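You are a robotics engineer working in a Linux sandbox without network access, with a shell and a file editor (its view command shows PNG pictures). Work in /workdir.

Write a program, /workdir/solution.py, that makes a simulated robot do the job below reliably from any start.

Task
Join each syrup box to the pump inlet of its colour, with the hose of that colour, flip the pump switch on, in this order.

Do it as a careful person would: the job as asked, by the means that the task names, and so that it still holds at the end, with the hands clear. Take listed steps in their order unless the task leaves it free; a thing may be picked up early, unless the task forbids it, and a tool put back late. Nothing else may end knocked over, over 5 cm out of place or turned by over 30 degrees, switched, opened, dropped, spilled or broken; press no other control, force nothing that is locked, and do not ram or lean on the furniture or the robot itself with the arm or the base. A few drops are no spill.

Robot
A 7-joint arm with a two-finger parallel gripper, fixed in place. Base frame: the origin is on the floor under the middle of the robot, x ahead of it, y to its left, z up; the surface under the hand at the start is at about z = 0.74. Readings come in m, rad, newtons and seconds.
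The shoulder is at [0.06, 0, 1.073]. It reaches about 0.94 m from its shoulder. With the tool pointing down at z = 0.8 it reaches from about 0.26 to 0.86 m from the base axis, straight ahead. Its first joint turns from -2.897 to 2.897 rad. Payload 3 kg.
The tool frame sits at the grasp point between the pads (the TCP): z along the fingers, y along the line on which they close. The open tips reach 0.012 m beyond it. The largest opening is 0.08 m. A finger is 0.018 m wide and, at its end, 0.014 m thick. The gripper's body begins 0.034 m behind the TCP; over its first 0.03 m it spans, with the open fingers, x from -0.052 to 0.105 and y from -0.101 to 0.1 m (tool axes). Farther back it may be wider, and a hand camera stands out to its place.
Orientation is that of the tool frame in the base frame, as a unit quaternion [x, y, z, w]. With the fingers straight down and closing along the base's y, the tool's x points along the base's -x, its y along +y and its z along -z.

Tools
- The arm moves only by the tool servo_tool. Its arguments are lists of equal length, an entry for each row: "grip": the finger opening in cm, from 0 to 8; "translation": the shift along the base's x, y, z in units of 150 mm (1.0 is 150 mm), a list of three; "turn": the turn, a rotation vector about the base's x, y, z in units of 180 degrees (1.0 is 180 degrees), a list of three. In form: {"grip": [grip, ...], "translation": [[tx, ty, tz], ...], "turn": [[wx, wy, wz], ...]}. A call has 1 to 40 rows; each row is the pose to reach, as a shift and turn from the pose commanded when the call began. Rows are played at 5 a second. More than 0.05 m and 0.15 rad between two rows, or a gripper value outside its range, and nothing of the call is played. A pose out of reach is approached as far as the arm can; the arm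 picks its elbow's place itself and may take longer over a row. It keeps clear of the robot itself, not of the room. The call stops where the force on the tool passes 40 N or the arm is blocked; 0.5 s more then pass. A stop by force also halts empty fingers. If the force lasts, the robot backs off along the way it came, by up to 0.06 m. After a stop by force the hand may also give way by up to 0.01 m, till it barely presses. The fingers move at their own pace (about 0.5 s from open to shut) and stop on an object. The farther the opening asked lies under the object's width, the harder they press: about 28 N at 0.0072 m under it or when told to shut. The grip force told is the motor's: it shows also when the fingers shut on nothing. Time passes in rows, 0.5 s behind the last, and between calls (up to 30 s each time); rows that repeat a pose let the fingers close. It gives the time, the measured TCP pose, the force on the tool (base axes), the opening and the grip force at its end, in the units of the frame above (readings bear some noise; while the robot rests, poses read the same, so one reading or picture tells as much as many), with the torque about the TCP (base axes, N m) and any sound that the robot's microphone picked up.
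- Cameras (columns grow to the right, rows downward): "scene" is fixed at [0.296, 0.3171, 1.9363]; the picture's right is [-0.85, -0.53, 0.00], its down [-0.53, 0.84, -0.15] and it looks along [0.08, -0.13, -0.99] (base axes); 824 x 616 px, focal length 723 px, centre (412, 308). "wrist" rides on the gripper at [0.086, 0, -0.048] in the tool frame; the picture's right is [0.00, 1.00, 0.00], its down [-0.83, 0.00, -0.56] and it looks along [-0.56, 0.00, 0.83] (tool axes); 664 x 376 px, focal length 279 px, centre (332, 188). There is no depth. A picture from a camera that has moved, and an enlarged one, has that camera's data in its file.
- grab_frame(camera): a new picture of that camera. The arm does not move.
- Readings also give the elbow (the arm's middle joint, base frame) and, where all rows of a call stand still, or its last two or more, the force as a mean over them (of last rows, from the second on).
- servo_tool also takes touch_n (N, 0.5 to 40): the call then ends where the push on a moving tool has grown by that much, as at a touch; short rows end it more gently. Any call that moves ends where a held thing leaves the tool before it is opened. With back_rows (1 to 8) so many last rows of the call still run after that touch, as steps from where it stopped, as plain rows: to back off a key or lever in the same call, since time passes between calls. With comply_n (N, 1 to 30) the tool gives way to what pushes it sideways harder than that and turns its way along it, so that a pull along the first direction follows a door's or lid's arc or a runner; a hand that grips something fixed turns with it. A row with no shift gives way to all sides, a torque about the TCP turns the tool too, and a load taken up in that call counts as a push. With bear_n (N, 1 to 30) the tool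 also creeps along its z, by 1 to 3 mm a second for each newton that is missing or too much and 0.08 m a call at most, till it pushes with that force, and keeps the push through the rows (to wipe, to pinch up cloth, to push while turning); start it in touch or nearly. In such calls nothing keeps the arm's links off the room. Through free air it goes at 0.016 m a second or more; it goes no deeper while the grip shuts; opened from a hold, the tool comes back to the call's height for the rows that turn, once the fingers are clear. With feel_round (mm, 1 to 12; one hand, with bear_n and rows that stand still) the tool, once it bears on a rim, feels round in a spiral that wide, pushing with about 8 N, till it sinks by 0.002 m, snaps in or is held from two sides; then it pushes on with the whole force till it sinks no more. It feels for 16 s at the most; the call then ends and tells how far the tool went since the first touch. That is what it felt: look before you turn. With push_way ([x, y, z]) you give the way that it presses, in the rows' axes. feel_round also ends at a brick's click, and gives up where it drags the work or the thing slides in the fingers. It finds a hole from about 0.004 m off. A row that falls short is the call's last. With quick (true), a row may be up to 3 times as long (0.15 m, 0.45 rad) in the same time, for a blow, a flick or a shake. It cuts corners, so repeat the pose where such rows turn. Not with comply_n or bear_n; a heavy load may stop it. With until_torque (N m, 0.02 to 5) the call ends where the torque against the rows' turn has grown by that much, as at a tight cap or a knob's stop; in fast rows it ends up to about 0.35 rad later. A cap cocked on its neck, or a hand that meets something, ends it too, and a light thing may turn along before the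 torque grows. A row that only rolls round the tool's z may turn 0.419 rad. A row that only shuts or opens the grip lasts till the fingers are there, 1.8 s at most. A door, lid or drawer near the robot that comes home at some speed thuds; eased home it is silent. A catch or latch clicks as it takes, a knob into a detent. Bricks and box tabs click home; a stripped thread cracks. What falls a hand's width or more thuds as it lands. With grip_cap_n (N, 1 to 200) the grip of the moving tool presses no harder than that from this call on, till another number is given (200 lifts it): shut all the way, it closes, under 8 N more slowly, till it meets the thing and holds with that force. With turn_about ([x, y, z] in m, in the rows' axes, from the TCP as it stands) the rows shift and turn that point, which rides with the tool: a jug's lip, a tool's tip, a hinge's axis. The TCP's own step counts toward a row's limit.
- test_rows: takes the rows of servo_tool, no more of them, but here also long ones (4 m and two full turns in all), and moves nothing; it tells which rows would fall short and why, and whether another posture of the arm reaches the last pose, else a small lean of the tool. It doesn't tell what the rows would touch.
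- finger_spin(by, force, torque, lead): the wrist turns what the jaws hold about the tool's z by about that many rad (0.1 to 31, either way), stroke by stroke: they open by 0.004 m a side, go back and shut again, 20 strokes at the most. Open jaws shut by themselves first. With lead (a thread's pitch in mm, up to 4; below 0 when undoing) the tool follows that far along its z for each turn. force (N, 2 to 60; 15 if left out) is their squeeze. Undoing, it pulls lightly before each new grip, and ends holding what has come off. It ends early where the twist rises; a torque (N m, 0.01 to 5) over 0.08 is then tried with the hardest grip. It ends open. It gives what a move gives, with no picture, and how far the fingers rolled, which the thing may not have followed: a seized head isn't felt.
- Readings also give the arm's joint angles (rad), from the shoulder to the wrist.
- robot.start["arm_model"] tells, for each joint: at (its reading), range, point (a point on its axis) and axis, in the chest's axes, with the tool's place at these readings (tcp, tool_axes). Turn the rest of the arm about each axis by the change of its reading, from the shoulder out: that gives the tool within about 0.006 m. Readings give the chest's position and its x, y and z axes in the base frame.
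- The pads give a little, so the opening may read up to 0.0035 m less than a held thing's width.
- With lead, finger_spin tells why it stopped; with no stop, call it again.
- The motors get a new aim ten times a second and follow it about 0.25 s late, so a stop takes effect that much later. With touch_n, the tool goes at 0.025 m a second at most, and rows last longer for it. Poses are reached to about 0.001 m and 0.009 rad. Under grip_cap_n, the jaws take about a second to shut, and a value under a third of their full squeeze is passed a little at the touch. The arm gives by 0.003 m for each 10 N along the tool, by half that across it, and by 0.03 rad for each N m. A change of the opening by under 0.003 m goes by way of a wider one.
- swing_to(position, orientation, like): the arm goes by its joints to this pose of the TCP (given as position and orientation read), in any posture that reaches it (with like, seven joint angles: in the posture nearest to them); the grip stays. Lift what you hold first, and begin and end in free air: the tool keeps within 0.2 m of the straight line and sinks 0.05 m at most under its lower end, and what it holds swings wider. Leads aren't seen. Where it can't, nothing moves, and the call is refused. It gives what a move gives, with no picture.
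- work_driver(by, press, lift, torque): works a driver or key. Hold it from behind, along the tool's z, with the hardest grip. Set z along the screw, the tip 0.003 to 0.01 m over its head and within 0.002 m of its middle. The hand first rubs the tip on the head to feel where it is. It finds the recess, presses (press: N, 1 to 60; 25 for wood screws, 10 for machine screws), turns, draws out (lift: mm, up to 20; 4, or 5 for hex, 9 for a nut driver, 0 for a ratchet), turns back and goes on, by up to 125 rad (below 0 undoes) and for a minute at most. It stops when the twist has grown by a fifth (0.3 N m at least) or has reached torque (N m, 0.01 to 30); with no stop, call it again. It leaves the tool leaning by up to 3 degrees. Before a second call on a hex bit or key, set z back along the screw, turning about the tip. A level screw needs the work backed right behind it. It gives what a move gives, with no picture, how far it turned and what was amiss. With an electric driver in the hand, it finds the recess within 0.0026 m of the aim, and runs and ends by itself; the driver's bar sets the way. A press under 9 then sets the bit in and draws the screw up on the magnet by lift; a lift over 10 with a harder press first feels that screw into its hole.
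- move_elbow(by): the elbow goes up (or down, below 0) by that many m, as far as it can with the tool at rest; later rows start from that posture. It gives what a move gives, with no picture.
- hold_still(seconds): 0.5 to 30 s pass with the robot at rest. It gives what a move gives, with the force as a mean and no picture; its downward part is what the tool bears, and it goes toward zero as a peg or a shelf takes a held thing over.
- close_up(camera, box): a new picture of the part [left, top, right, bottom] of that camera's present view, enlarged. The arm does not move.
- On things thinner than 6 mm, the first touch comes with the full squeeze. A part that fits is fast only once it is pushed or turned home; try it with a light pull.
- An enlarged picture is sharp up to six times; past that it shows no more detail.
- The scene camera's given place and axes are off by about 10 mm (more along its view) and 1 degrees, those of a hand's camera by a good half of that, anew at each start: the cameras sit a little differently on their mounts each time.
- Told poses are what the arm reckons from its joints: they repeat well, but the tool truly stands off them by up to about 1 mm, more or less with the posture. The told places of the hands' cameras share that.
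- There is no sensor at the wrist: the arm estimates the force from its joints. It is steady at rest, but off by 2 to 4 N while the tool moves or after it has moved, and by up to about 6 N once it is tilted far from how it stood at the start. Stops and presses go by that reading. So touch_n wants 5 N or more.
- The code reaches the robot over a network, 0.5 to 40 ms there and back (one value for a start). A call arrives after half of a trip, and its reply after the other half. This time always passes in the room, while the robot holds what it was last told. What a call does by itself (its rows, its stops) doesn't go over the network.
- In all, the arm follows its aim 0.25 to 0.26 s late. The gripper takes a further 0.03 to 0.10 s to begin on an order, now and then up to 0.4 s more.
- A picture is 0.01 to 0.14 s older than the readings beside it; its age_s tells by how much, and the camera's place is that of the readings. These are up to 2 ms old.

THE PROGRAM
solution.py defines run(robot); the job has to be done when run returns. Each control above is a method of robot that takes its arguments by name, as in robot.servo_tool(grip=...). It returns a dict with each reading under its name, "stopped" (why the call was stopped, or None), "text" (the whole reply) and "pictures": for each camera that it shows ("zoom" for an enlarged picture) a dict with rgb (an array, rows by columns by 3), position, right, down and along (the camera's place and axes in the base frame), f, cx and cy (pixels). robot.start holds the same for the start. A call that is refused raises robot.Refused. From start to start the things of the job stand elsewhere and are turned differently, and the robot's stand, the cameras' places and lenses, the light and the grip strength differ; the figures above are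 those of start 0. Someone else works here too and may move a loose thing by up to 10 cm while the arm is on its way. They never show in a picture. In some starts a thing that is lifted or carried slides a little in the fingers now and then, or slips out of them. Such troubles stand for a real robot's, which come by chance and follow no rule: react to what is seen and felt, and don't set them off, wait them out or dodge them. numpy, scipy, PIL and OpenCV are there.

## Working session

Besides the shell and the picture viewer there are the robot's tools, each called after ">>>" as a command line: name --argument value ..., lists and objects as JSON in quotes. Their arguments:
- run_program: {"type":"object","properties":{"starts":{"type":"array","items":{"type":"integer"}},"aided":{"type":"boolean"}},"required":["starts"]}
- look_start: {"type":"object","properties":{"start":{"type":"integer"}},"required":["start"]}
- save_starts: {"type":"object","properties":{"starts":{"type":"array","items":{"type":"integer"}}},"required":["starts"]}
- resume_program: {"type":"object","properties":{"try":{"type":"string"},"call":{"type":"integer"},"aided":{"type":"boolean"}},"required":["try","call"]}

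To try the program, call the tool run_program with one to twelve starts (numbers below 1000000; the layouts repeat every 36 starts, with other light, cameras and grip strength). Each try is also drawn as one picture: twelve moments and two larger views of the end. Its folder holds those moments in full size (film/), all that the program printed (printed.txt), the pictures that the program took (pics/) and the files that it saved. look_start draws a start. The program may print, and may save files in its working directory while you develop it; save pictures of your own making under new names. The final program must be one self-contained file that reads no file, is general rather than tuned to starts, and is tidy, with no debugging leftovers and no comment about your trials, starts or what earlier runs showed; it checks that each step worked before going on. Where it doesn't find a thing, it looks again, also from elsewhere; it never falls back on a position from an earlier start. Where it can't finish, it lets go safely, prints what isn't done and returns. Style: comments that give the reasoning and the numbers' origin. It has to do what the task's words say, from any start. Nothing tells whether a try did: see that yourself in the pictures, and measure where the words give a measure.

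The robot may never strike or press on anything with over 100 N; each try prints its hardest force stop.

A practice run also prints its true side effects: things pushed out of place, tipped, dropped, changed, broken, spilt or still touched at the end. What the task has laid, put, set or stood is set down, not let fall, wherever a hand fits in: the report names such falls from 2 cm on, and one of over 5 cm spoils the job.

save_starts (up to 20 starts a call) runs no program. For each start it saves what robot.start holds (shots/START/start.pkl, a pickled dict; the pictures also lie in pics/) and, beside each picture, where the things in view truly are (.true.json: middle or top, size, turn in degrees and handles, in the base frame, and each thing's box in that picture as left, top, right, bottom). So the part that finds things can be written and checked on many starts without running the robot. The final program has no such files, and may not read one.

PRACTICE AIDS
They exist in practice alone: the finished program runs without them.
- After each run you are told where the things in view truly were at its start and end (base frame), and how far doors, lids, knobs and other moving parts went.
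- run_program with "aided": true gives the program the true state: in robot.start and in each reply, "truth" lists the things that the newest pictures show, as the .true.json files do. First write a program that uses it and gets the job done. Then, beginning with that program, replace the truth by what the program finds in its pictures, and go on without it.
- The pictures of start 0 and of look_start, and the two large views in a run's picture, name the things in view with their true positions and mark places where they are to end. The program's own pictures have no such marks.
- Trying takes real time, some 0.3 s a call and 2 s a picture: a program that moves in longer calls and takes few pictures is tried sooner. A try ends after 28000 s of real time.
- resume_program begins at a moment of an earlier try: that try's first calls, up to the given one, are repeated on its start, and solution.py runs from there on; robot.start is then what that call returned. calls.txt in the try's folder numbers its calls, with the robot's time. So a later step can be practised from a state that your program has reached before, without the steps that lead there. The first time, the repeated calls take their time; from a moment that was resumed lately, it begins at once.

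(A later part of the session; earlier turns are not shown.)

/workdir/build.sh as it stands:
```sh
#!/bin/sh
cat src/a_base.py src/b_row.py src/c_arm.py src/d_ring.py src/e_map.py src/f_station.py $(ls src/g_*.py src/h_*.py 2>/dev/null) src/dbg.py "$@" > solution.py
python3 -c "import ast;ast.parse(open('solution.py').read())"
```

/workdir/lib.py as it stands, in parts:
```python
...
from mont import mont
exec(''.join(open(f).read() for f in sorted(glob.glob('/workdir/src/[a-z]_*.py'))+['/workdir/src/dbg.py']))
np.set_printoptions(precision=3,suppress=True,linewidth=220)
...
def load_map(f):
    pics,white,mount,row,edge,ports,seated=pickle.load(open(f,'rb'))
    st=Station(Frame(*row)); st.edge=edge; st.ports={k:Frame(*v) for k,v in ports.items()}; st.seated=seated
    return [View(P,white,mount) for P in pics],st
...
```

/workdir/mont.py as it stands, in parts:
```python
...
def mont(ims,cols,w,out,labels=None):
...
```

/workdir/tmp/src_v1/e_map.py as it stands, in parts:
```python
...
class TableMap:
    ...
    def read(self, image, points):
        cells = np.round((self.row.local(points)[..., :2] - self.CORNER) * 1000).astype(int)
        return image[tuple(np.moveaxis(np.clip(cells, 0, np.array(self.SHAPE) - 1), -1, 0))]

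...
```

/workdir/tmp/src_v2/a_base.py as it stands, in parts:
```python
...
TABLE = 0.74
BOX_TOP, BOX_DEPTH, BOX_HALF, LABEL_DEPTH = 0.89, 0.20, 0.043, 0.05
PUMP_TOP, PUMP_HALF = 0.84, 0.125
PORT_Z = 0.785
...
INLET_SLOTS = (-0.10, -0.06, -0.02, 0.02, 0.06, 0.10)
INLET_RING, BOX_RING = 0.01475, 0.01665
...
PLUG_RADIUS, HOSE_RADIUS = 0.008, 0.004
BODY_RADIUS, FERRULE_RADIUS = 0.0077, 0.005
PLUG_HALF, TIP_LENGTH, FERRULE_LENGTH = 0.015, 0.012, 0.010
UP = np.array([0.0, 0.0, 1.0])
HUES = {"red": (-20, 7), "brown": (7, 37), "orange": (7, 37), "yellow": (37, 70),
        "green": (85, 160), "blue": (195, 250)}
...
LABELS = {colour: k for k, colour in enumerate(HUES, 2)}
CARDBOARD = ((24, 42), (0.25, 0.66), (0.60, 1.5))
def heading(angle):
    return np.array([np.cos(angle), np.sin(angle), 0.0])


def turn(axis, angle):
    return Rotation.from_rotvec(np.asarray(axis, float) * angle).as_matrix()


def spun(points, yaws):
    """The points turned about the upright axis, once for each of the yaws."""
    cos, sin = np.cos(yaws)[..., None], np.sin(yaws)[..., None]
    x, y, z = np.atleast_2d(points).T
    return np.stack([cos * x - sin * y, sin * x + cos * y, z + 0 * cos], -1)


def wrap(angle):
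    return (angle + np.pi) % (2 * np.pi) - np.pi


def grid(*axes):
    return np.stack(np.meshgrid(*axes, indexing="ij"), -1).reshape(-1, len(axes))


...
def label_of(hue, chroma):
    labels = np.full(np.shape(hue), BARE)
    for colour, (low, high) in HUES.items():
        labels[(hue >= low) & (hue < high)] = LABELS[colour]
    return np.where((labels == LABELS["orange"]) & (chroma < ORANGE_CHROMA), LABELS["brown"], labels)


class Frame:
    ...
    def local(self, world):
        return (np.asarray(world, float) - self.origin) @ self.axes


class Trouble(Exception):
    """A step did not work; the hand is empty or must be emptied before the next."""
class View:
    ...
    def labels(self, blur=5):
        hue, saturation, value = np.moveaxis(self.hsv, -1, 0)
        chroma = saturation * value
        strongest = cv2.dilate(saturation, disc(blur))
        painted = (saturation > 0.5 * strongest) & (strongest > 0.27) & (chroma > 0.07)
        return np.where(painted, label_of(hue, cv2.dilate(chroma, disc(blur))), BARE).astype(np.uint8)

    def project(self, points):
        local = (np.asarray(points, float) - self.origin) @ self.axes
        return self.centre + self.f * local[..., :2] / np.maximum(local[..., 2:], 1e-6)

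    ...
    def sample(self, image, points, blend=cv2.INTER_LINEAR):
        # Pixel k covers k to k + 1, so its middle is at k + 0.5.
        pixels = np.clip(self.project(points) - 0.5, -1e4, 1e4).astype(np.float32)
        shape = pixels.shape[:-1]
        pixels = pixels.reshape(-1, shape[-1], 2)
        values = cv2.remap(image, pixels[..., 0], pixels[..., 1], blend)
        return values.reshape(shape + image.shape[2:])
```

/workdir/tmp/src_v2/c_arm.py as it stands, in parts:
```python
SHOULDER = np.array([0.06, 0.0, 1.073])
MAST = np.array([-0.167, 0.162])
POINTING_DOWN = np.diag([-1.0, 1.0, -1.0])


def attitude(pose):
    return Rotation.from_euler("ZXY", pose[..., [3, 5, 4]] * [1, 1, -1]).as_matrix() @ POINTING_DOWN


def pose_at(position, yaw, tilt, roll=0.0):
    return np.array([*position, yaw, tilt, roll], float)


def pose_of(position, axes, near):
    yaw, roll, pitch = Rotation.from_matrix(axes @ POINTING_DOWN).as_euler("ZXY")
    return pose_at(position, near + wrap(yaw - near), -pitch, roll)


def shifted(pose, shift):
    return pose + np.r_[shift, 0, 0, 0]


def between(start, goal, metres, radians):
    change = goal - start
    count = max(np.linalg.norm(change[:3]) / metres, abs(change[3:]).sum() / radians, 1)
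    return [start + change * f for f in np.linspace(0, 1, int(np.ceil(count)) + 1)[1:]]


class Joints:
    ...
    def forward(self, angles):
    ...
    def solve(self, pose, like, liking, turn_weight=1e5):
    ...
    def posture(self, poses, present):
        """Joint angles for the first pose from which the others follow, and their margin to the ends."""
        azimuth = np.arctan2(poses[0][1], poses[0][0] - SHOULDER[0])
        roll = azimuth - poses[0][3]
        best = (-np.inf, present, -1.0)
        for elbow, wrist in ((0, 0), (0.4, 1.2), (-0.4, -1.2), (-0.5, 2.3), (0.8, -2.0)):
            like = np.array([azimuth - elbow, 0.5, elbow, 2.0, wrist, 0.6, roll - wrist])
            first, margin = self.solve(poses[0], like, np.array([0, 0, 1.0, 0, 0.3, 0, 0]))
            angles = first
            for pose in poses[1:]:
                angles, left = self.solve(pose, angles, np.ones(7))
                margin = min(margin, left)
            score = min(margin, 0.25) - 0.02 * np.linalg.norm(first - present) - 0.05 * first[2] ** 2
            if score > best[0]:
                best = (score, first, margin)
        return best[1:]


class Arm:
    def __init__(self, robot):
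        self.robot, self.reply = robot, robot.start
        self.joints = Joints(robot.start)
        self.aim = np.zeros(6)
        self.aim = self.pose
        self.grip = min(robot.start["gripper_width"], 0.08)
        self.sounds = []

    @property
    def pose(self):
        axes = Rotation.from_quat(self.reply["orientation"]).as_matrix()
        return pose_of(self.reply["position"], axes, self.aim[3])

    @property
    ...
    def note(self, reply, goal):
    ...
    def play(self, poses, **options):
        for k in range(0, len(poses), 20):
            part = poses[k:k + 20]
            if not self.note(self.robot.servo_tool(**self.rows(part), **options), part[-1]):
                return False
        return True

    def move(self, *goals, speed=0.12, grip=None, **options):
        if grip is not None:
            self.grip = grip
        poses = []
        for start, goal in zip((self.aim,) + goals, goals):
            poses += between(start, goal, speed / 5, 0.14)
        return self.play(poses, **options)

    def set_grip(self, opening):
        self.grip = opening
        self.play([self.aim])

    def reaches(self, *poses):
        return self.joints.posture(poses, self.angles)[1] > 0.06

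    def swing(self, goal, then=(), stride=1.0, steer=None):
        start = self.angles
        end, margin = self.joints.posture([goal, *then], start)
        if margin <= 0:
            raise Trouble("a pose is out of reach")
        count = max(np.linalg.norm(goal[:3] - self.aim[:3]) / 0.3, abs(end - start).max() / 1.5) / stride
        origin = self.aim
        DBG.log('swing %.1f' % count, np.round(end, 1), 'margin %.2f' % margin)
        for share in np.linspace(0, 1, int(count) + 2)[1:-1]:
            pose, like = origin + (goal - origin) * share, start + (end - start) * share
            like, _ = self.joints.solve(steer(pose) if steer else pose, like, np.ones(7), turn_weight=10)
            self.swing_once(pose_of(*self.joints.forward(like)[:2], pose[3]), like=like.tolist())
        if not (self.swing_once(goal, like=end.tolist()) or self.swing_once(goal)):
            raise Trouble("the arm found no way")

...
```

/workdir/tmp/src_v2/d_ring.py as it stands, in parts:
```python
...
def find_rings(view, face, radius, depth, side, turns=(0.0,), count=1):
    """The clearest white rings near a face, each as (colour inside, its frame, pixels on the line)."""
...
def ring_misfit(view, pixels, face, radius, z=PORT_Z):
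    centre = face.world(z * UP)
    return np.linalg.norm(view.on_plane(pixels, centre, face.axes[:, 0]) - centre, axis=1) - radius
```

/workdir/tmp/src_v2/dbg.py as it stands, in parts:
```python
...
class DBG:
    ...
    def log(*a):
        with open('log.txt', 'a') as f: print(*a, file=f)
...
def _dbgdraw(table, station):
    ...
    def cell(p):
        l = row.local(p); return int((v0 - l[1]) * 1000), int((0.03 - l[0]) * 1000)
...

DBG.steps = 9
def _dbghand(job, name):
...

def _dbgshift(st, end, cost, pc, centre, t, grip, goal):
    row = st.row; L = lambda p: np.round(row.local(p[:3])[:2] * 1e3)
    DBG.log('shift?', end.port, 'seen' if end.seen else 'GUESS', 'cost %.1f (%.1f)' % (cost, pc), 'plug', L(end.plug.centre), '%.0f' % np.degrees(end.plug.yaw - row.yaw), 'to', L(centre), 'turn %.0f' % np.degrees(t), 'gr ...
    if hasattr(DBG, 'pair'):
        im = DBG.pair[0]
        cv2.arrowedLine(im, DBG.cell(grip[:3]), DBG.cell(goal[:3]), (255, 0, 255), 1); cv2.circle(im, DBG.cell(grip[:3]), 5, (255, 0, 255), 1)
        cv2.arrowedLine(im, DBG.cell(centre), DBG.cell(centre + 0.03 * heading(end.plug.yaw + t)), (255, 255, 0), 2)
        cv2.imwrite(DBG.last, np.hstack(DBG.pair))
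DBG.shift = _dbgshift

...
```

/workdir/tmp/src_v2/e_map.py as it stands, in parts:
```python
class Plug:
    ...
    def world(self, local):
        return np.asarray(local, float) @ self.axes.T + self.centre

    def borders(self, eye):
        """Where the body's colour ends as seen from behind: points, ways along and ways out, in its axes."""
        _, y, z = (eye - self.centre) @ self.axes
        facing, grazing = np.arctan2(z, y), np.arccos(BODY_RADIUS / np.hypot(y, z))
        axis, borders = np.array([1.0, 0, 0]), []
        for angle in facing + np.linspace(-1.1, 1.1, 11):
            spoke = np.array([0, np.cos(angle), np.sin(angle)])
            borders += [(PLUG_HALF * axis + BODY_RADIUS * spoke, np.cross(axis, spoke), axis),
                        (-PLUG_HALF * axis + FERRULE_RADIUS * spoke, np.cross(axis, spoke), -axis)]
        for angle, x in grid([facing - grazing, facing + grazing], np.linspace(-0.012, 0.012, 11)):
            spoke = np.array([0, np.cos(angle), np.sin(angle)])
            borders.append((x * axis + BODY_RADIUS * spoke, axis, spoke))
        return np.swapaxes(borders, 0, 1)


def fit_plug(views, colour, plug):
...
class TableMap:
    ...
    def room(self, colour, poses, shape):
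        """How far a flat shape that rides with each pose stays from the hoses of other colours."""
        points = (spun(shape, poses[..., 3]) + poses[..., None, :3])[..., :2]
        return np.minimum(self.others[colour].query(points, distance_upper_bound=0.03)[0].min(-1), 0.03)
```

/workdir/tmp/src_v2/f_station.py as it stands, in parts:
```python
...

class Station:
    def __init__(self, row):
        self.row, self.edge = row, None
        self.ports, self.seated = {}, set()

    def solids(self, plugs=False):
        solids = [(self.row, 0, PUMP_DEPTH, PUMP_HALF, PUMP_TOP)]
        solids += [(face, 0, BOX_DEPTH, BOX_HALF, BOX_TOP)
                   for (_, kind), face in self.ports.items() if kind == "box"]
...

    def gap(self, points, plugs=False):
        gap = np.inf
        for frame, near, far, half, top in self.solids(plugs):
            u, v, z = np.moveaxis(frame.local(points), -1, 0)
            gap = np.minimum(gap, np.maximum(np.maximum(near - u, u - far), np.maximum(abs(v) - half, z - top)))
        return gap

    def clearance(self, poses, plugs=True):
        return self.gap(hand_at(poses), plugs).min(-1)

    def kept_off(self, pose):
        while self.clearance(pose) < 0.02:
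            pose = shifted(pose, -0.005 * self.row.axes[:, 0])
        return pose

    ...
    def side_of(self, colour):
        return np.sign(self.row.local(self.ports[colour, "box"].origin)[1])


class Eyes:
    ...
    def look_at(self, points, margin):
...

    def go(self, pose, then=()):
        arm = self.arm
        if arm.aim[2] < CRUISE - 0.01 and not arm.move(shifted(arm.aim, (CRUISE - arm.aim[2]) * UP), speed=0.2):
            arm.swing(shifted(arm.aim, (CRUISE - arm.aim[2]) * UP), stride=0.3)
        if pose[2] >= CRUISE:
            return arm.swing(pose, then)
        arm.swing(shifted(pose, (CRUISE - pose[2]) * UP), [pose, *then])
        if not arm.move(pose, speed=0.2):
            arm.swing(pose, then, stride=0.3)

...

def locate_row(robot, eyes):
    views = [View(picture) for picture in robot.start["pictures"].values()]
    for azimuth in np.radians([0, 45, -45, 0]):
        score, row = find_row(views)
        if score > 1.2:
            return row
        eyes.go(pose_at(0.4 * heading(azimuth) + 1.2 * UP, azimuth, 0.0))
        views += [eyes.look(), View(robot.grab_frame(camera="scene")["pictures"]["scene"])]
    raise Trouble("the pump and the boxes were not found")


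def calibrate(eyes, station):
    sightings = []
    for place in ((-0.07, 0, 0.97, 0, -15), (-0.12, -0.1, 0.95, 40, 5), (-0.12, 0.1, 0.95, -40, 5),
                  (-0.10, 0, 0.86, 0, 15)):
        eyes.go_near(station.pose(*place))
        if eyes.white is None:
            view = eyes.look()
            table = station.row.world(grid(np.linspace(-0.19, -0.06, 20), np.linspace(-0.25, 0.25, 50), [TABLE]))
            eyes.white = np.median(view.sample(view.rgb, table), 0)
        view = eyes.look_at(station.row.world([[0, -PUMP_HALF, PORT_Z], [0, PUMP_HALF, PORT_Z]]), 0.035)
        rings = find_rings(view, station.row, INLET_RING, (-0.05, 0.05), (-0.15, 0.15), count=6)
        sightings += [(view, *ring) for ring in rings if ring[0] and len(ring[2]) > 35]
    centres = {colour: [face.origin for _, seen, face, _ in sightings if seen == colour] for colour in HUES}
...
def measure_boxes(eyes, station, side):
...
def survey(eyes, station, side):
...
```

```bash
cd /workdir && python3 - <<'E'
import re
s=open('src/c_arm.py').read()
s=s.replace('''POINTING_DOWN = np.diag([-1.0, 1.0, -1.0])
''','''POINTING_DOWN = np.diag([-1.0, 1.0, -1.0])
CRUISE = 0.94
HAND = np.concatenate([
    grid([-0.02, 0.02], np.linspace(-0.1, 0.1, 21), [-0.037]),
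    grid([-0.03, 0.03], np.linspace(-0.1, 0.1, 11), [-0.07, -0.1]),
    grid([-0.052], [-0.02, 0, 0.02], [-0.045, -0.085]),
    grid([0.07, 0.105], [-0.015, 0.015], [-0.053, -0.085]),
    grid([-0.009, 0.009], [-0.028, 0.028], [0.012]),
    spun([0.05, 0, -0.11], np.arange(8) * np.pi / 4)[:, 0],
])
''')
s=s.replace('''def pose_of(position, axes, near):
    yaw, roll, pitch = Rotation.from_matrix(axes @ POINTING_DOWN).as_euler("ZXY")
    return pose_at(position, near + wrap(yaw - near), -pitch, roll)
''','''def pose_of(position, axes):
    yaw, roll, pitch = Rotation.from_matrix(axes @ POINTING_DOWN).as_euler("ZXY")
    return pose_at(position, yaw, -pitch, roll)


def azimuth_of(poses):
    return np.arctan2(poses[..., 1], poses[..., 0] - SHOULDER[0])


def facing(poses):
    """The yaw against the arm's own direction, unwound to the span that the last joint covers."""
    return wrap(poses[..., 3] - azimuth_of(poses) - np.pi / 4) + np.pi / 4


def unwound(pose):
    return pose_at(pose[:3], azimuth_of(pose) + facing(pose), *pose[4:])


def hand_at(positions, axes):
    return HAND @ np.swapaxes(axes, -1, -2) + positions[..., None, :]
''')
s=s.replace('''    change = goal - start
    count''','''    change = goal - start
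    change[3] = wrap(change[3])
    count''')
s=s.replace('''        azimuth = np.arctan2(poses[0][1], poses[0][0] - SHOULDER[0])
        roll = azimuth - poses[0][3]
''','''        azimuth, roll = azimuth_of(poses[0]), -facing(poses[0])
''')
s=s.replace('''        self.aim = np.zeros(6)
        self.aim = self.pose
''','''        self.aim = self.pose
        self.gap = lambda points: points[..., 2] - BOX_TOP
''')
s=s.replace('''        axes = Rotation.from_quat(self.reply["orientation"]).as_matrix()
        return pose_of(self.reply["position"], axes, self.aim[3])
''','''        return pose_of(self.reply["position"], Rotation.from_quat(self.reply["orientation"]).as_matrix())
''')
i=s.index('    def swing(self')
s=s[:i]+'''    def passes(self, end, stray, last):
        """Whether the hand stays clear, and near the straight line, while the joints turn evenly to end."""
        way = [self.joints.forward(angles) for angles in np.linspace(self.angles, end, 13)]
        tcps, axes = (np.array([step[k] for step in way]) for k in (0, 1))
        points = hand_at(tcps, axes)
        gaps = np.minimum(self.gap(points), points[..., 2] - TABLE - 0.04).min(1)
        wanted = min(0.025, gaps[0] - 0.002, gaps[-1] - 0.002 if last else np.inf)
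        return (gaps.min() >= wanted and tcps[:, 2].min() > min(tcps[0, 2], tcps[-1, 2]) - 0.04
                and np.linalg.norm(tcps - np.linspace(tcps[0], tcps[-1], 13), axis=1).max() < stray)

    def swing(self, goal, then=(), aside=UP, stray=0.15):
        start, origin, goal = self.angles, unwound(self.aim), unwound(goal)
        end, margin = self.joints.posture([goal, *then], start)
        if margin <= 0:
            raise Trouble("a pose is out of reach")
        DBG.log('swing', np.round(end, 1), 'margin %.2f' % margin)
        done = 0.0
        while not (self.passes(end, stray, True) and self.swing_once(goal, end)):
            for stride, detour in grid([0.5, 0.3, 0.15, 0.07], [0, 0.03, 0.07]):
                share = done + max(stride * (1 - done), 0.05)
                pose = shifted(origin + (goal - origin) * share, detour * aside)
                like, _ = self.joints.solve(pose, start + (end - start) * share, np.ones(7), turn_weight=10)
                if (share < 1 and self.passes(like, stray, False)
                        and self.swing_once(pose_of(*self.joints.forward(like)[:2]), like)):
                    done = share
                    break
            else:
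                DBG.log('swing by rows')
                if not self.move(goal):
                    raise Trouble("the arm found no way")
                return

    def swing_once(self, pose, like):
        try:
            reply = self.robot.swing_to(position=pose[:3].tolist(), like=like.tolist(),
                                        orientation=Rotation.from_matrix(attitude(pose)).as_quat().tolist())
        except self.robot.Refused as refusal:
            DBG.log('refused', refusal, np.round(like, 2))
            return False
        if not self.note(reply, pose):
            raise Trouble("a swing was stopped")
        return True

    def go(self, pose, then=()):
        if self.aim[2] < CRUISE - 0.01:
            self.move(shifted(self.aim, (CRUISE - self.aim[2]) * UP), speed=0.2)
        if pose[2] >= CRUISE:
            return self.swing(pose, then)
        self.swing(shifted(pose, (CRUISE - pose[2]) * UP), [pose, *then])
        if not self.move(pose, speed=0.2):
            raise Trouble("the way down was blocked")

    def go_near(self, pose):
        for _ in range(15):
            if self.reaches(pose):
                break
            outward = (pose[:3] - SHOULDER) * [1, 1, 0]
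            distance = np.linalg.norm(outward)
            pose = shifted(pose, 0.02 * outward / distance * np.sign(0.5 - distance))
        self.go(pose)


'''
open('src/c_arm.py','w').write(s)

s=open('src/f_station.py').read()
s=s[s.index('class Station'):]
s=s.replace('self.gap(hand_at(poses), plugs)','self.gap(hand_at(poses[..., :3], attitude(poses)), plugs)')
i=s.index('    def go(self, pose'); j=s.index('def locate_row')
s=s[:i].rstrip()+'\n\n\n'+s[j:]
s=s.replace('eyes.go_near(','eyes.arm.go_near(').replace('eyes.go(','eyes.arm.go(')
i=s.index('    def kept_off'); j=s.index('    def pose(self')
s=s[:i]+s[j:]
s=s.replace('def gap(self, points, plugs=False)','def gap(self, points, plugs=True)')
open('src/f_station.py','w').write(s)

s=open('src/e_map.py').read()
s=s.replace('''        """Where the body's colour ends as seen from behind: points, ways along and ways out, in its axes."""
        _, y, z = (eye - self.centre) @ self.axes
        facing, grazing = np.arctan2(z, y), np.arccos(BODY_RADIUS / np.hypot(y, z))
        axis, borders = np.array([1.0, 0, 0]), []
        for angle in facing + np.linspace(-1.1, 1.1, 11):''','''        """Where the body's colour ends as seen from one end: points, ways along and ways out, in its axes."""
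        x, y, z = (eye - self.centre) @ self.axes
        front, grazing = np.arctan2(z, y), np.arccos(BODY_RADIUS / np.hypot(y, z))
        axis, borders = np.array([-np.sign(x), 0, 0]), []
        for angle in front + np.linspace(-1.1, 1.1, 11):''').replace('[facing - grazing, facing + grazing]','[front - grazing, front + grazing]')
open('src/e_map.py','w').write(s)
E
cat > src/g_plan.py <<'E'
TILTS = {"inlet": np.radians(20), "box": np.radians(29)}
GRIP_BEHIND = 0.0125
OPENING = 0.026
HOSE_SPAN = 0.33
FOOTPRINT = grid(np.linspace(-0.009, 0.009, 4), [-0.026, -0.02, -0.014, 0, 0.014, 0.02, 0.026], [0.0])
AROUND_PLUG = np.r_[FOOTPRINT - [0.0075, 0, 0], grid(np.linspace(-0.028, 0.022, 6), [0.0], [0.0])]
UNDER_CAMERA = grid([-0.137, -0.122, -0.107], [-0.012, 0, 0.012], [0.0])


def grips_at(points, yaws, tilt, behind=0.0):
    """Poses with the finger tips 1 mm over the table and the TCP so far behind these points."""
    yaws = np.asarray(yaws, float)
    poses = np.zeros(yaws.shape + (6,))
    poses[..., 0] = points[..., 0] - behind * np.cos(yaws)
    poses[..., 1] = points[..., 1] - behind * np.sin(yaws)
    poses[..., 2] = TABLE + 0.001 + 0.009 * np.sin(tilt) + 0.012 * np.cos(tilt)
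    poses[..., 3], poses[..., 4] = yaws, tilt
    return poses


def about_face(poses, turned=True):
    """The same lean of the fingers with the camera on the other side."""
    return np.where(np.asarray(turned)[..., None], poses * [1, 1, 1, 1, -1, -1] + [0, 0, 0, np.pi, 0, 0], poses)


def shortfall(value, wanted):
    return np.maximum(1 - value / wanted, 0)


def bearing(vectors):
    return np.arctan2(vectors[..., 1], vectors[..., 0])


class End:
    """A free end of a hose and the port that it belongs in; its plug may be a guess."""

    def __init__(self, colour, kind, plug, root, seen):
        self.colour, self.kind, self.plug, self.root, self.seen = colour, kind, plug, root, seen
        self.port = (colour, kind)
        self.turned = self.needs_turning(grips_at(plug.centre, plug.yaw, 0.0))

    def needs_turning(self, poses):
        return (self.kind == "inlet") & (abs(facing(poses) - np.radians(45)) > np.radians(140))

    def grip(self, plug, tilt=None):
        return about_face(grips_at(plug.centre, plug.yaw, tilt or TILTS[self.kind], GRIP_BEHIND), self.turned)


class Planner:
    def __init__(self, arm, station):
        self.arm, self.station = arm, station
        self.setbacks, self.tried = dict.fromkeys(station.ports, 0), []
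        self.random = np.random.default_rng(0)

    def ends(self, table, colour):
        station, points = self.station, table.hoses[colour]
        anchor = station.anchor(colour)
        if len(points) < 100:
            return
        if anchor:
            roots = {"box" if anchor == "inlet" else "inlet": station.ports[colour, anchor].world([-0.04, 0, PORT_Z])}
        else:
            order = np.argsort(station.side_of(colour) * station.row.local(points)[:, 1])
            roots = {"box": points[order[:30]].mean(0), "inlet": points[order[-30:]].mean(0)}
        for kind, root in roots.items():
            distances = np.linalg.norm((points - root)[:, :2], axis=1)
            plugs = [plug for plug in table.plugs[colour]
                     if anchor or np.linalg.norm(plug.centre - root) > 0.5 * distances.max()]
            if plugs:
                yield End(colour, kind, max(plugs, key=lambda plug: np.linalg.norm(plug.centre - root)), root, True)
                continue
            last = points[np.argsort(distances)[-30:]].mean(0)
            yaw = bearing(last - root)
            if station.row.local(last)[0] < station.edge + 0.01:
                last = last + max(HOSE_SPAN - distances.max(), 0) * heading(yaw)
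            yield End(colour, kind, Plug(last, yaw), root, False)

    def urgency(self, end):
        station = self.station
        cost = 0.3 * self.setbacks[end.port]
        if station.anchor(end.colour):
            return cost + 10 * (INLET_SLOTS[-1] - abs(station.row.local(station.ports[end.colour, "inlet"].origin)[1]))
        return cost + 5 * (station.row.local((end.plug.centre + end.root) / 2)[0] - station.edge) + 4 * (end.kind == "box")

    def tries_at(self, point):
        return sum(np.linalg.norm(point[:2] - spot[:2]) < 0.012 for spot in self.tried)

    def choose(self, table, colours, may_move):
        """The end to work on and the way on which to move its hose, or None for that if its plug can be taken."""
        ends = [end for colour in colours for end in self.ends(table, colour)]
        plans = [(self.pick_cost(table, end) + self.urgency(end), end, None) for end in ends]
        for end in sorted(ends, key=self.urgency):
            if may_move and 2.5 + self.urgency(end) < min(plan[0] for plan in plans):
                cost, way = (self.fetch if self.station.anchor(end.colour) else self.shift)(table, end)
                plans.append((2.5 + self.urgency(end) + 0.3 * cost, end, way))
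        plans = [plan for plan in plans if plan[0] < (np.inf if may_move else 2.5)]
        return min(plans, key=lambda plan: plan[0])[1:] if plans else (None, None)

    def pick_cost(self, table, end):
        if not end.seen:
            return np.inf
        station, plug = self.station, end.plug
        pose, spot = end.grip(plug), pose_at(plug.centre, plug.yaw, 0.0)
        clearance, beside = station.clearance(pose), table.room(end.colour, spot, AROUND_PLUG)
        inside = station.row.local(plug.centre)[0] - station.edge
        DBG.log('pick?', end.port, np.round(station.row.local(plug.centre) * 1e3), 'yaw %.0f facing %.0f' % (np.degrees(wrap(plug.yaw - station.row.yaw)), np.degrees(facing(pose))), 'turned' * int(end.turned), 'clear %.3f beside %.3f' % (clearance, beside), self.tries_at(plug.centre), self.arm.reaches(shifted(pose, 0.1 * UP), pose))
        if (clearance < 0.004 or beside < 0.003 or inside < -0.005 or self.tries_at(plug.centre) > 1
                or not self.arm.reaches(shifted(pose, 0.1 * UP), pose)):
            return np.inf
        return shortfall(beside, 0.008) + 0.3 * shortfall(table.room(end.colour, spot, UNDER_CAMERA), 0.005)

    def hose_grips(self, table, colour):
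        """Poses that take hold of a plain piece of this hose, with their costs."""
        station, points = self.station, table.hoses[colour]
        tree, poses, costs = cKDTree(points[:, :2]), [], []
        for seed in points[np.unique(np.round(points[:, :2] / 0.008), axis=0, return_index=True)[1]]:
            middle = points[tree.query_ball_point(seed[:2], 0.008)].mean(0)
            piece = points[tree.query_ball_point(middle[:2], 0.018)]
            if len(piece) < 20:
                continue
            spreads, axes = np.linalg.eigh(np.cov(piece[:, :2].T))
            width, length = np.sqrt(12 * abs(spreads))
            if width > 0.015 or length < 0.026:
                continue
            for way, skew, tilt in grid([0, np.pi], np.radians([-20, 0, 20]), np.radians([0, 25])):
                pose = grips_at(middle, bearing(axes[:, 1]) + way + skew, tilt, 0.007 * tilt)
                pose[2] = max(pose[2], middle[2] - 0.003)
                poses.append(pose)
                costs.append(60 * width + 15 * (middle[2] - TABLE) + abs(skew) + tilt + self.tries_at(middle))
        poses, costs = np.reshape(poses, (-1, 6)), np.array(costs)
        if len(poses):
            beside = table.room(colour, poses, FOOTPRINT)
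            costs += shortfall(beside, 0.008) + 3 * (beside < 0.003) + awkward(poses)
            costs += 2 * shortfall(station.row.local(poses[:, :3])[:, 0] - station.edge, 0.008)
            costs[station.clearance(poses) < 0.006] = np.inf
        return poses, costs

    def landing_costs(self, table, end, centres, yaws):
        """How badly the plug would lie at these places for being taken."""
        picks = grips_at(centres, yaws, TILTS[end.kind], GRIP_BEHIND)
        picks = about_face(picks, end.needs_turning(picks))
        return (3 * shortfall(self.station.clearance(picks), 0.03) + awkward(picks)
                + 2.5 * shortfall(table.room(end.colour, grips_at(centres, yaws, 0.0), AROUND_PLUG), 0.02)
                + 2 * shortfall(self.station.row.local(centres)[:, 0] - self.station.edge, 0.06)
                + 0.1 * self.setbacks[end.port] * self.random.standard_normal(len(centres)))

    def first_open(self, plans):
        for cost, way, *info in sorted(plans, key=lambda plan: plan[0])[:40]:
            steps = np.array([step for leg in zip(way, way[1:]) for step in between(*leg, 0.02, 0.2)])
            if self.station.clearance(steps).min() > 0.005 and self.arm.reaches(shifted(way[0], 0.1 * UP), *way):
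                DBG.shift(self.station, cost, way, *info)
                return cost, way
        return np.inf, None

    def shift(self, table, end):
        """Draws a loose hose over the table as a whole, to where the plug at this end lies free."""
        station, row, plug = self.station, self.station.row, end.plug
        points = table.hoses[end.colour][::20]
        u, v, turns = grid(np.arange(station.edge + 0.04, -0.08, 0.01),
                           row.local(plug.centre)[1] + np.arange(-0.2, 0.21, 0.02),
                           np.radians([0, 10, -10, 25, -25, 50, -50])).T
        centres = row.world(np.c_[u, v, np.full(len(u), plug.centre[2])])
        moves = centres - plug.centre
        body = spun(np.r_[points, [plug.centre]] - plug.centre, turns) + centres[:, None]
        inward = -station.side_of(end.colour) * row.local(centres)[:, 1]
        costs = (self.landing_costs(table, end, centres, plug.yaw + turns)
                 + 2 * abs(turns) + 3 * np.linalg.norm(moves, axis=1) + 2 * (np.linalg.norm(moves, axis=1) < 0.02)
                 + 30 * np.maximum(inward + station.side_of(end.colour) * row.local(plug.centre)[1], 0)
                 + 2 * shortfall(row.local(body)[..., 0].min(1) - station.edge, 0.03)
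                 + 40 * np.maximum(abs(row.local(body)[..., 1]).max(1) - 0.58, 0)
                 + 0.5 * shortfall(station.gap(body).min(1), 0.015))
        best = np.argsort(costs)[:100]
        grips, grip_costs = self.hose_grips(table, end.colour)
        reach = np.linalg.norm(grips[:, :3] - plug.centre, axis=1)
        grip_costs = grip_costs + 3 * reach + 0.2 * abs(wrap(grips[:, 3] - row.yaw))
        plans = []
        for k in np.argsort(grip_costs)[:80]:
            grip = grips[k]
            goals = np.tile(grip, (len(best), 1))
            goals[:, :2] = (centres[best] + spun(grip[:3] - plug.centre, turns[best])[:, 0])[:, :2]
            goals[:, 3] += turns[best]
            across, along, _ = ((goals[:, :3] - grip[:3]) @ row.axes).T
            # The ends trail behind the fingers, and a long piece that is pushed ahead of them veers off.
            goals[:, :3] += np.clip(across, -0.1 * reach[k], 0.1 * reach[k])[:, None] * row.axes[:, 0]
            ahead = (np.sign(along)[:, None] * ((points - grip[:3]) @ row.axes[:, 1])).max(1)
            total = (grip_costs[k] + costs[best] + 60 * abs(along) * np.maximum(ahead - 0.15, 0)
                     + 0.7 * shortfall(table.room(end.colour, goals, FOOTPRINT), 0.005)
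                     + shortfall(row.local(goals[:, :3])[:, 0] - station.edge, 0.02))
            for j in np.argsort(total)[:2]:
                corner = shifted(grip + 0.3 * (goals[j] - grip), 0.4 * along[j] * row.axes[:, 1])
                way = [grip, *(shifted(pose, 0.02 * UP) for pose in (grip, corner, goals[j])), goals[j]]
                plans.append((total[j], way, end, centres[best[j]], plug.yaw + turns[best[j]]))
        return self.first_open([plan for plan in plans if plan[0] < np.inf])

    def fetch(self, table, end):
        """Lifts a hose that is joined at one end, swings it round that end and lays it along the table."""
        station, row, root = self.station, self.station.row, end.root
        toward = np.sign((station.ports[end.port].origin - root) @ row.axes[:, 1])
        sides, angles, bends = grid([1, -1], np.radians([35, 45, 55, 65, 75]), np.radians([0, 15, 30, 45])).T
        outward = row.yaw + np.pi
        spokes, tails = outward - sides * angles, outward - sides * (angles + bends)
        grips, grip_costs = self.hose_grips(table, end.colour)
        spans = np.linalg.norm(grips[:, :3] - root, axis=1)
        grip_costs = np.where(spans > 0.14, grip_costs + 8 * np.maximum(0.28 - spans, 0)
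                              + 25 * np.maximum(0.19 - spans, 0), np.inf)
        plans = []
        for k in np.argsort(grip_costs)[:60]:
            grip, span, tail = grips[k], 0.96 * spans[k], max(HOSE_SPAN - spans[k], 0.03)
            now = bearing(end.plug.centre - (grip[:3] if end.seen else root))
            goals = np.tile(grip, (len(tails), 1))
            goals[:, :3] = root + np.sqrt(span ** 2 - 0.03 ** 2) * spun([1.0, 0, 0], spokes)[:, 0]
            goals[:, 2] = grips_at(root, 0.0, grip[4])[2]
            goals[:, 3] += wrap(tails - now)
            centres = goals[:, :3] + tail * spun([1.0, 0, 0], tails)[:, 0]
            total = (grip_costs[k] + self.landing_costs(table, end, centres, tails) + awkward(goals)
                     + 15 * abs(row.local(centres)[:, 0] + 0.14) + abs(bends - np.radians(25))
                     + (4 if end.kind == "box" else 1) * (sides != toward)
                     + 0.5 * shortfall(table.room(end.colour, goals, FOOTPRINT), 0.005))
            total[station.clearance(goals) < 0.008] = np.inf
            for j in np.argsort(total)[:2]:
                height = TABLE + 0.04 + 0.75 * tail
                radius = np.sqrt(max(span ** 2 - (height - PORT_Z) ** 2, 0.06 ** 2))
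                first, leaning = bearing(grip[:3] - root), turn(np.cross(heading(now), UP), 3.3 * tail) @ attitude(grip)
                arch = [pose_of(root + radius * heading(first + share * wrap(spokes[j] - first)) + (height - PORT_Z) * UP,
                                turn(UP, share * (goals[j, 3] - grip[3])) @ leaning) for share in np.linspace(0, 1, 4)]
                way = [grip, shifted(grip, 0.02 * UP), *arch, shifted(goals[j], 0.02 * UP), goals[j]]
                plans.append((total[j], way, end, centres[j], tails[j]))
        return self.first_open([plan for plan in plans if plan[0] < np.inf])


def awkward(poses):
    """A cost for poses near the ends of the last joint or of the arm's reach."""
    radius = np.linalg.norm(poses[..., :2] - SHOULDER[:2], axis=-1)
    return (5 * np.maximum(abs(facing(poses) - np.radians(45)) - np.radians(145), 0)
            + 30 * np.maximum(abs(radius - 0.5) - 0.26, 0))


E
cat > src/h_job.py <<'E'
CARRY = 0.835
KNOB_TOP = 0.856


class Job:
    def __init__(self, robot):
        self.robot, self.arm = robot, Arm(robot)
        self.eyes = DBG.eyes = Eyes(robot, self.arm)
        self.station = self.planner = None
        self.resting_place, self.switched = None, False

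    def set_up(self):
        self.arm.set_grip(OPENING)
        station = Station(locate_row(self.robot, self.eyes))
        calibrate(self.eyes, station)
        for side in (1, -1):
            measure_boxes(self.eyes, station, side)
        self.station, self.planner, self.arm.gap = station, Planner(self.arm, station), station.gap

    def colours(self, side):
        return [colour for colour in HUES if self.station.side_of(colour) == side]

    def square_up(self, side):
        station, arm, row = self.station, self.arm, self.station.row
        for _ in range(4):
            faces = [station.ports[colour, "box"] for colour in self.colours(side)]
            poses = [pose_at(face.world([-GRIP_BEHIND - PLUG_HALF, 0, PORT_Z + PLUG_RADIUS]), face.yaw, TILTS["box"])
                     for face in faces]
            if station.clearance(np.array(poses), plugs=False).min() > 0.003:
                return
            face = max(faces, key=lambda face: abs(row.local(face.origin)[1]))
            skew = side * (face.yaw - row.yaw)
            if skew > np.radians(14):
                spot, way = face.world([0, side * 0.032, 0.815]), heading(face.yaw + side * np.radians(50))
                length = min((skew - np.radians(11)) / 6.9, 0.03)
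            else:
                spot, way = face.world([0, side * 0.014 * np.sign(skew), 0.815]), heading(face.yaw)
                length = np.clip(-0.014 - row.local(face.origin)[0], 0.003, 0.03)
            DBG.log('push', side, np.degrees(skew), length)
            touch = pose_at(spot - row.axes @ [0.015, side * 0.014 * np.sign(skew), 0], row.yaw, np.radians(45))
            start = shifted(touch, -0.012 * row.axes[:, 0])
            arm.set_grip(0.0)
            arm.go(start, [shifted(touch, length * way)])
            arm.move(touch, shifted(touch, (length + 0.002) * way), speed=0.015, touch_n=28)
            arm.move(shifted(arm.aim, -0.025 * row.axes[:, 0]), speed=0.05)
            arm.set_grip(OPENING)
            measure_boxes(self.eyes, station, side)

    def lower(self, pose):
        """Goes down to a pose at the table; tells by how much something stopped it short."""
        arm = self.arm
        if not arm.move(shifted(pose, 0.02 * UP), speed=0.1):
            raise Trouble("the way down was blocked")
        arm.move(pose, speed=0.015, touch_n=6)
        return arm.pose[2] - pose[2]

    def take_plug(self, end):
        arm, eyes, plug = self.arm, self.eyes, end.plug
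        pose = end.grip(plug)
        arm.go(shifted(pose, 0.115 * UP), [pose])
        views = [eyes.look_at(plug.centre, 0.03)]
        if not arm.move(shifted(pose, 0.045 * UP), speed=0.15):
            raise Trouble("the way down was blocked")
        views.append(eyes.look_at(plug.centre, 0.03))
        fitted = fit_plug(views, end.colour, plug)
        DBG.fit(views, plug, fitted)
        if fitted is None or np.linalg.norm(fitted.centre - plug.centre) > 0.012:
            raise Trouble("the plug is not where it was seen")
        if fitted.pitch > np.radians(8) or fitted.pitch < np.radians(-15):
            raise Trouble("the plug lies too steeply")
        tilt = min(TILTS[end.kind] + fitted.pitch, np.radians(32))
        pose = end.grip(fitted, tilt)
        pose[2] = max(pose[2], (fitted.centre - GRIP_BEHIND * fitted.axes[:, 0])[2] + 0.007)
        if self.station.clearance(pose) < 0.001:
            raise Trouble("the plug lies too near the boxes")
        if self.lower(pose) > 0.0025:
            raise Trouble("the fingers came down on something")
        arm.set_grip(0.0)
        self.resting_place = pose
        if not 0.0125 < arm.width < 0.0175:
            raise Trouble("the fingers did not close on the plug alone")
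        front = (fitted.world([PLUG_HALF, 0, 0]) - arm.pose[:3]) @ attitude(arm.pose)
        # The closing fingers bring the plug to their middle.
        return front * [1, 0, 1], max(tilt - fitted.pitch, TILTS[end.kind] - np.radians(0.5))

    def carry(self, goal, then=()):
        arm = self.arm
        if arm.aim[2] < CARRY and not arm.move(shifted(arm.aim, (CARRY - arm.aim[2]) * UP), speed=0.08):
            raise Trouble("lifting was stopped")
        arm.swing(goal, then, aside=-self.station.row.axes[:, 0], stray=0.025)

    def aim_at(self, port):
        """The port's middle as the hand's camera sees it from just before it."""
        face = self.station.ports[port]
        radius = INLET_RING if port[1] == "inlet" else BOX_RING
        centre = face.world(PORT_Z * UP)
        view = self.eyes.look_at(centre, 0.028)
        for _, _, pixels in find_rings(view, face, radius, (-0.006, 0.007), (-0.006, 0.007)):
            if len(pixels) >= 15:
                def misfit(shift):
                    moved = Frame(face.world(shift), face.yaw)
                    return 1000 * np.r_[ring_misfit(view, pixels, moved, radius, PORT_Z + shift[2]),
                                        shift * [0.5, 0.1, 0.3]]
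                fit = least_squares(misfit, np.zeros(3), loss="cauchy", f_scale=0.3, x_scale=1e-3)
                DBG.log('aim', port, len(pixels), np.round(fit.x * 1e3, 1), (abs(fit.fun) < 0.3).sum())
                if (abs(fit.fun) < 0.3).sum() >= 15:
                    return centre + face.axes @ fit.x
        return None

    def push_home(self, flush, way):
        arm = self.arm
        heard = len(arm.sounds)
        rest = arm.force @ way
        arm.move(shifted(flush, -0.006 * way), speed=0.01, touch_n=10)
        for _ in range(10):
            if "snap" in " ".join(arm.sounds[heard:]):
                return True
            if rest - arm.force @ way > 19 or (arm.pose - flush)[:3] @ way > 0.008:
                break
            arm.move(shifted(arm.aim, 0.002 * way))
        return "snap" in " ".join(arm.sounds[heard:])

    def join(self, end):
        arm, port = self.arm, end.port
        face = self.station.ports[port]
        way = face.axes[:, 0]
        front, tilt = self.take_plug(end)
        DBG.hand(self, 'held')
        flush = about_face(pose_at(face.world(PORT_Z * UP), face.yaw, tilt), end.turned)
        flush = shifted(flush, -attitude(flush) @ front)
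        if not self.station.anchor(end.colour):
            # By now the other end may hang over the edge, so the plug must not go back toward it.
            self.resting_place = shifted(flush, -0.062 * way + (self.resting_place[2] - flush[2]) * UP)
        self.carry(shifted(flush, 0.052 * UP - 0.048 * way), [shifted(flush, -0.02 * way), shifted(flush, 0.01 * way)])
        DBG.hand(self, 'carried')
        if arm.width < 0.0125:
            raise Trouble("the plug slipped out")
        seen = None if end.turned else self.aim_at(port)
        if seen is not None:
            flush = shifted(flush, seen - face.world(PORT_Z * UP))
        elif end.kind == "box":
            raise Trouble("the box is not where it was")
        before = shifted(flush, -(TIP_LENGTH + 0.006) * way)
        if not arm.move(shifted(before, 0.025 * UP), before, before, speed=0.06):
            raise Trouble("the way to the port was blocked")
        if not self.push_home(flush, way):
            DBG.hand(self, 'stuck')
            DBG.log('FEEL')
            arm.move(shifted(flush, -(TIP_LENGTH + 0.002) * way), speed=0.02)
            heard = len(arm.sounds)
            arm.play([arm.aim] * 4, bear_n=10, feel_round=5, push_way=way.tolist())
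            arm.aim = arm.pose
            found = shifted(arm.aim, ((flush - arm.aim)[:3] @ way) * way)
            if "snap" not in " ".join(arm.sounds[heard:]) and not self.push_home(found, way):
                DBG.hand(self, 'stuck')
                arm.move(shifted(arm.pose, -0.025 * way), speed=0.03)
                raise Trouble("the plug did not latch")
        self.station.seated.add(port)
        self.resting_place = None
        arm.move(arm.pose)
        arm.set_grip(0.023)
        arm.move(shifted(arm.aim, 0.04 * UP - 0.008 * way), speed=0.08)
        arm.grip = OPENING
        DBG.log('SEATED', port)

    def move_hose(self, way):
        arm, grip = self.arm, way[0]
        arm.go(shifted(grip, 0.06 * UP), way)
        if self.lower(grip) > 0.004:
            raise Trouble("the fingers came down on something")
        arm.set_grip(0.0)
        self.resting_place = grip
        if not 0.003 < arm.width < 0.0095:
            raise Trouble("the fingers did not close on the hose alone")
        self.resting_place = way[-1]
        if len(way) > 5:
            arm.move(*way[1:3], speed=0.08); DBG.both(self, 'apex')
            arm.move(*way[3:-2], speed=0.08); DBG.both(self, 'swung')
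            way = way[-3:]
        if not arm.move(*way[1:-1], speed=0.08):
            raise Trouble("the hose was not brought all the way")
        self.let_go()

    def let_go(self):
        arm, place = self.arm, self.resting_place
        self.resting_place = None
        if place is not None and arm.width > 0.003:
            try:
                if np.linalg.norm((place - arm.aim)[:2]) > 0.01:
                    self.carry(shifted(place, 0.06 * UP), [place])
                self.lower(shifted(place, 0.001 * UP))
            except Trouble:
                arm.move(shifted(arm.aim, (TABLE + 0.017 - arm.aim[2]) * UP), speed=0.025, touch_n=6)
            DBG.both(self, 'down')
        arm.set_grip(OPENING)
        if place is not None:
            arm.move(shifted(arm.aim, 0.016 * UP), speed=0.08)
            arm.set_grip(0.06)
            arm.move(shifted(arm.aim, 0.06 * UP), speed=0.1)
            DBG.both(self, 'released')
            arm.grip = OPENING
            arm.move(shifted(arm.aim, 0.02 * UP), speed=0.1)

    def plug_shows(self, view, port):
        body = self.station.ports[port].world(grid([-0.027, -0.024, -0.021], [-0.003, 0, 0.003], [PORT_Z + 0.004]))
        hue, saturation, value = np.median(view.sample(view.hsv, body, cv2.INTER_NEAREST), 0)
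        card = all(low < x < high for x, (low, high) in zip((hue, saturation, value), CARDBOARD))
        return saturation > 0.22 and label_of(hue, saturation * value) == LABELS[port[0]] and not card

    def look_over(self, side):
        """Maps one side of the table, and strikes off the plugs that no longer sit in their ports."""
        station = self.station
        table = survey(self.eyes, station, side)
        for port in [port for port in station.seated if station.side_of(port[0]) == side]:
            if any(self.plug_shows(view, port) for view in table.views):
                continue
            DBG.log('not shown', port)
            if port[1] == "box":
                measure_boxes(self.eyes, station, side)
            face = station.ports[port]
            self.arm.go_near(pose_at(face.world([0, 0, 0.96]), face.yaw, np.radians(-15)))
            if not self.plug_shows(self.eyes.look_at(face.world(PORT_Z * UP), 0.05), port):
                DBG.log('LOST', port)
                station.seated.discard(port)
                table = TableMap(table.views, station)
        return table

    def wanting(self, side, fewest):
        free = {colour: sum((colour, kind) not in self.station.seated for kind in TILTS) for colour in self.colours(side)}
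        return [colour for colour in free if free[colour] >= fewest]

    def work(self, side, fewest, may_move=True):
        """Joins the hoses of one side until none has so many free ends any more."""
        planner = self.planner
        for _ in range(DBG.steps):
            if not self.wanting(side, fewest):
                return
            try:
                table = self.look_over(side)
                end, way = planner.choose(table, self.wanting(side, 2) or self.wanting(side, fewest), may_move)
                if end is None:
                    return
                planner.setbacks[end.port] += 1
                if way is None:
                    DBG.log('JOIN', end.port)
                    planner.tried.append(end.plug.centre)
                    self.join(end)
                else:
                    DBG.log('MOVE', end.port)
                    planner.tried.append(way[0][:3])
                    self.move_hose(way)
            except Trouble as trouble:
                DBG.log('TROUBLE', trouble)
                self.let_go()
                if "box" in str(trouble):
                    measure_boxes(self.eyes, self.station, side)
                    self.square_up(side)

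    def connect(self):
        for side in (-1, 1):
            self.square_up(side)
        self.work(-1, 2, may_move=False)
        for _ in range(DBG.rounds):
            for side, fewest in ((1, 2), (-1, 2), (-1, 1), (1, 1)):
                self.work(side, fewest)
            for side in (1, -1):
                self.look_over(side)
            if len(self.station.seated) == len(self.station.ports):
                return
        raise Trouble("not all plugs could be joined")

    def find_knob(self):
        row = self.station.row
        self.arm.go_near(self.station.pose(0.02, 0, 0.96, 0, -12))
        top = grid(np.arange(0.0, 0.06, 0.0005), np.arange(-0.05, 0.05, 0.0005), [KNOB_TOP])
        view = self.eyes.look_at(row.world(top[[0, -1]]), 0.01)
        red = top[view.sample(view.labels(), row.world(top).reshape(120, -1, 3), cv2.INTER_NEAREST).ravel() == LABELS["red"]]
        if len(red) < 300:
            raise Trouble("the switch was not found")
        DBG.log('knob', len(red), np.percentile(red[:, 0], [2, 98]), np.median(red[:, 1]))
        return np.percentile(red[:, 0], 98) - 0.009, np.median(red[:, 1])

    def switch_on(self):
        arm, station = self.arm, self.station
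        for _ in range(3):
            u, v = self.find_knob()
            if v < -0.012:
                self.switched = True
                return
            around = station.pose(u, v, PUMP_TOP + 0.017, 0, 0)
            arm.go(shifted(around, 0.03 * UP), [around])
            if arm.move(around, speed=0.025, touch_n=6):
                arm.move(station.pose(u, -0.023, around[2], 0, 0), speed=0.012, touch_n=14)
                arm.move(shifted(arm.pose, 0.004 * station.row.axes[:, 1]))


def run(robot):
    job = Job(robot)
    try:
        job.set_up()
        job.connect()
        job.switch_on()
    except Trouble as trouble:
        job.let_go()
        print("Stopped:", trouble)
    print(len(job.station.seated), job.switched, job.arm.sounds)


E
python3 - <<'E'
s=open('/workdir/src/dbg.py').read()
i=s.index('def _dbgshift'); j=s.index('DBG.shift = ')
s=s[:i]+'''def _dbgboth(job, name):
    P = job.robot.grab_frame(camera='wrist')['pictures']['wrist']['rgb']
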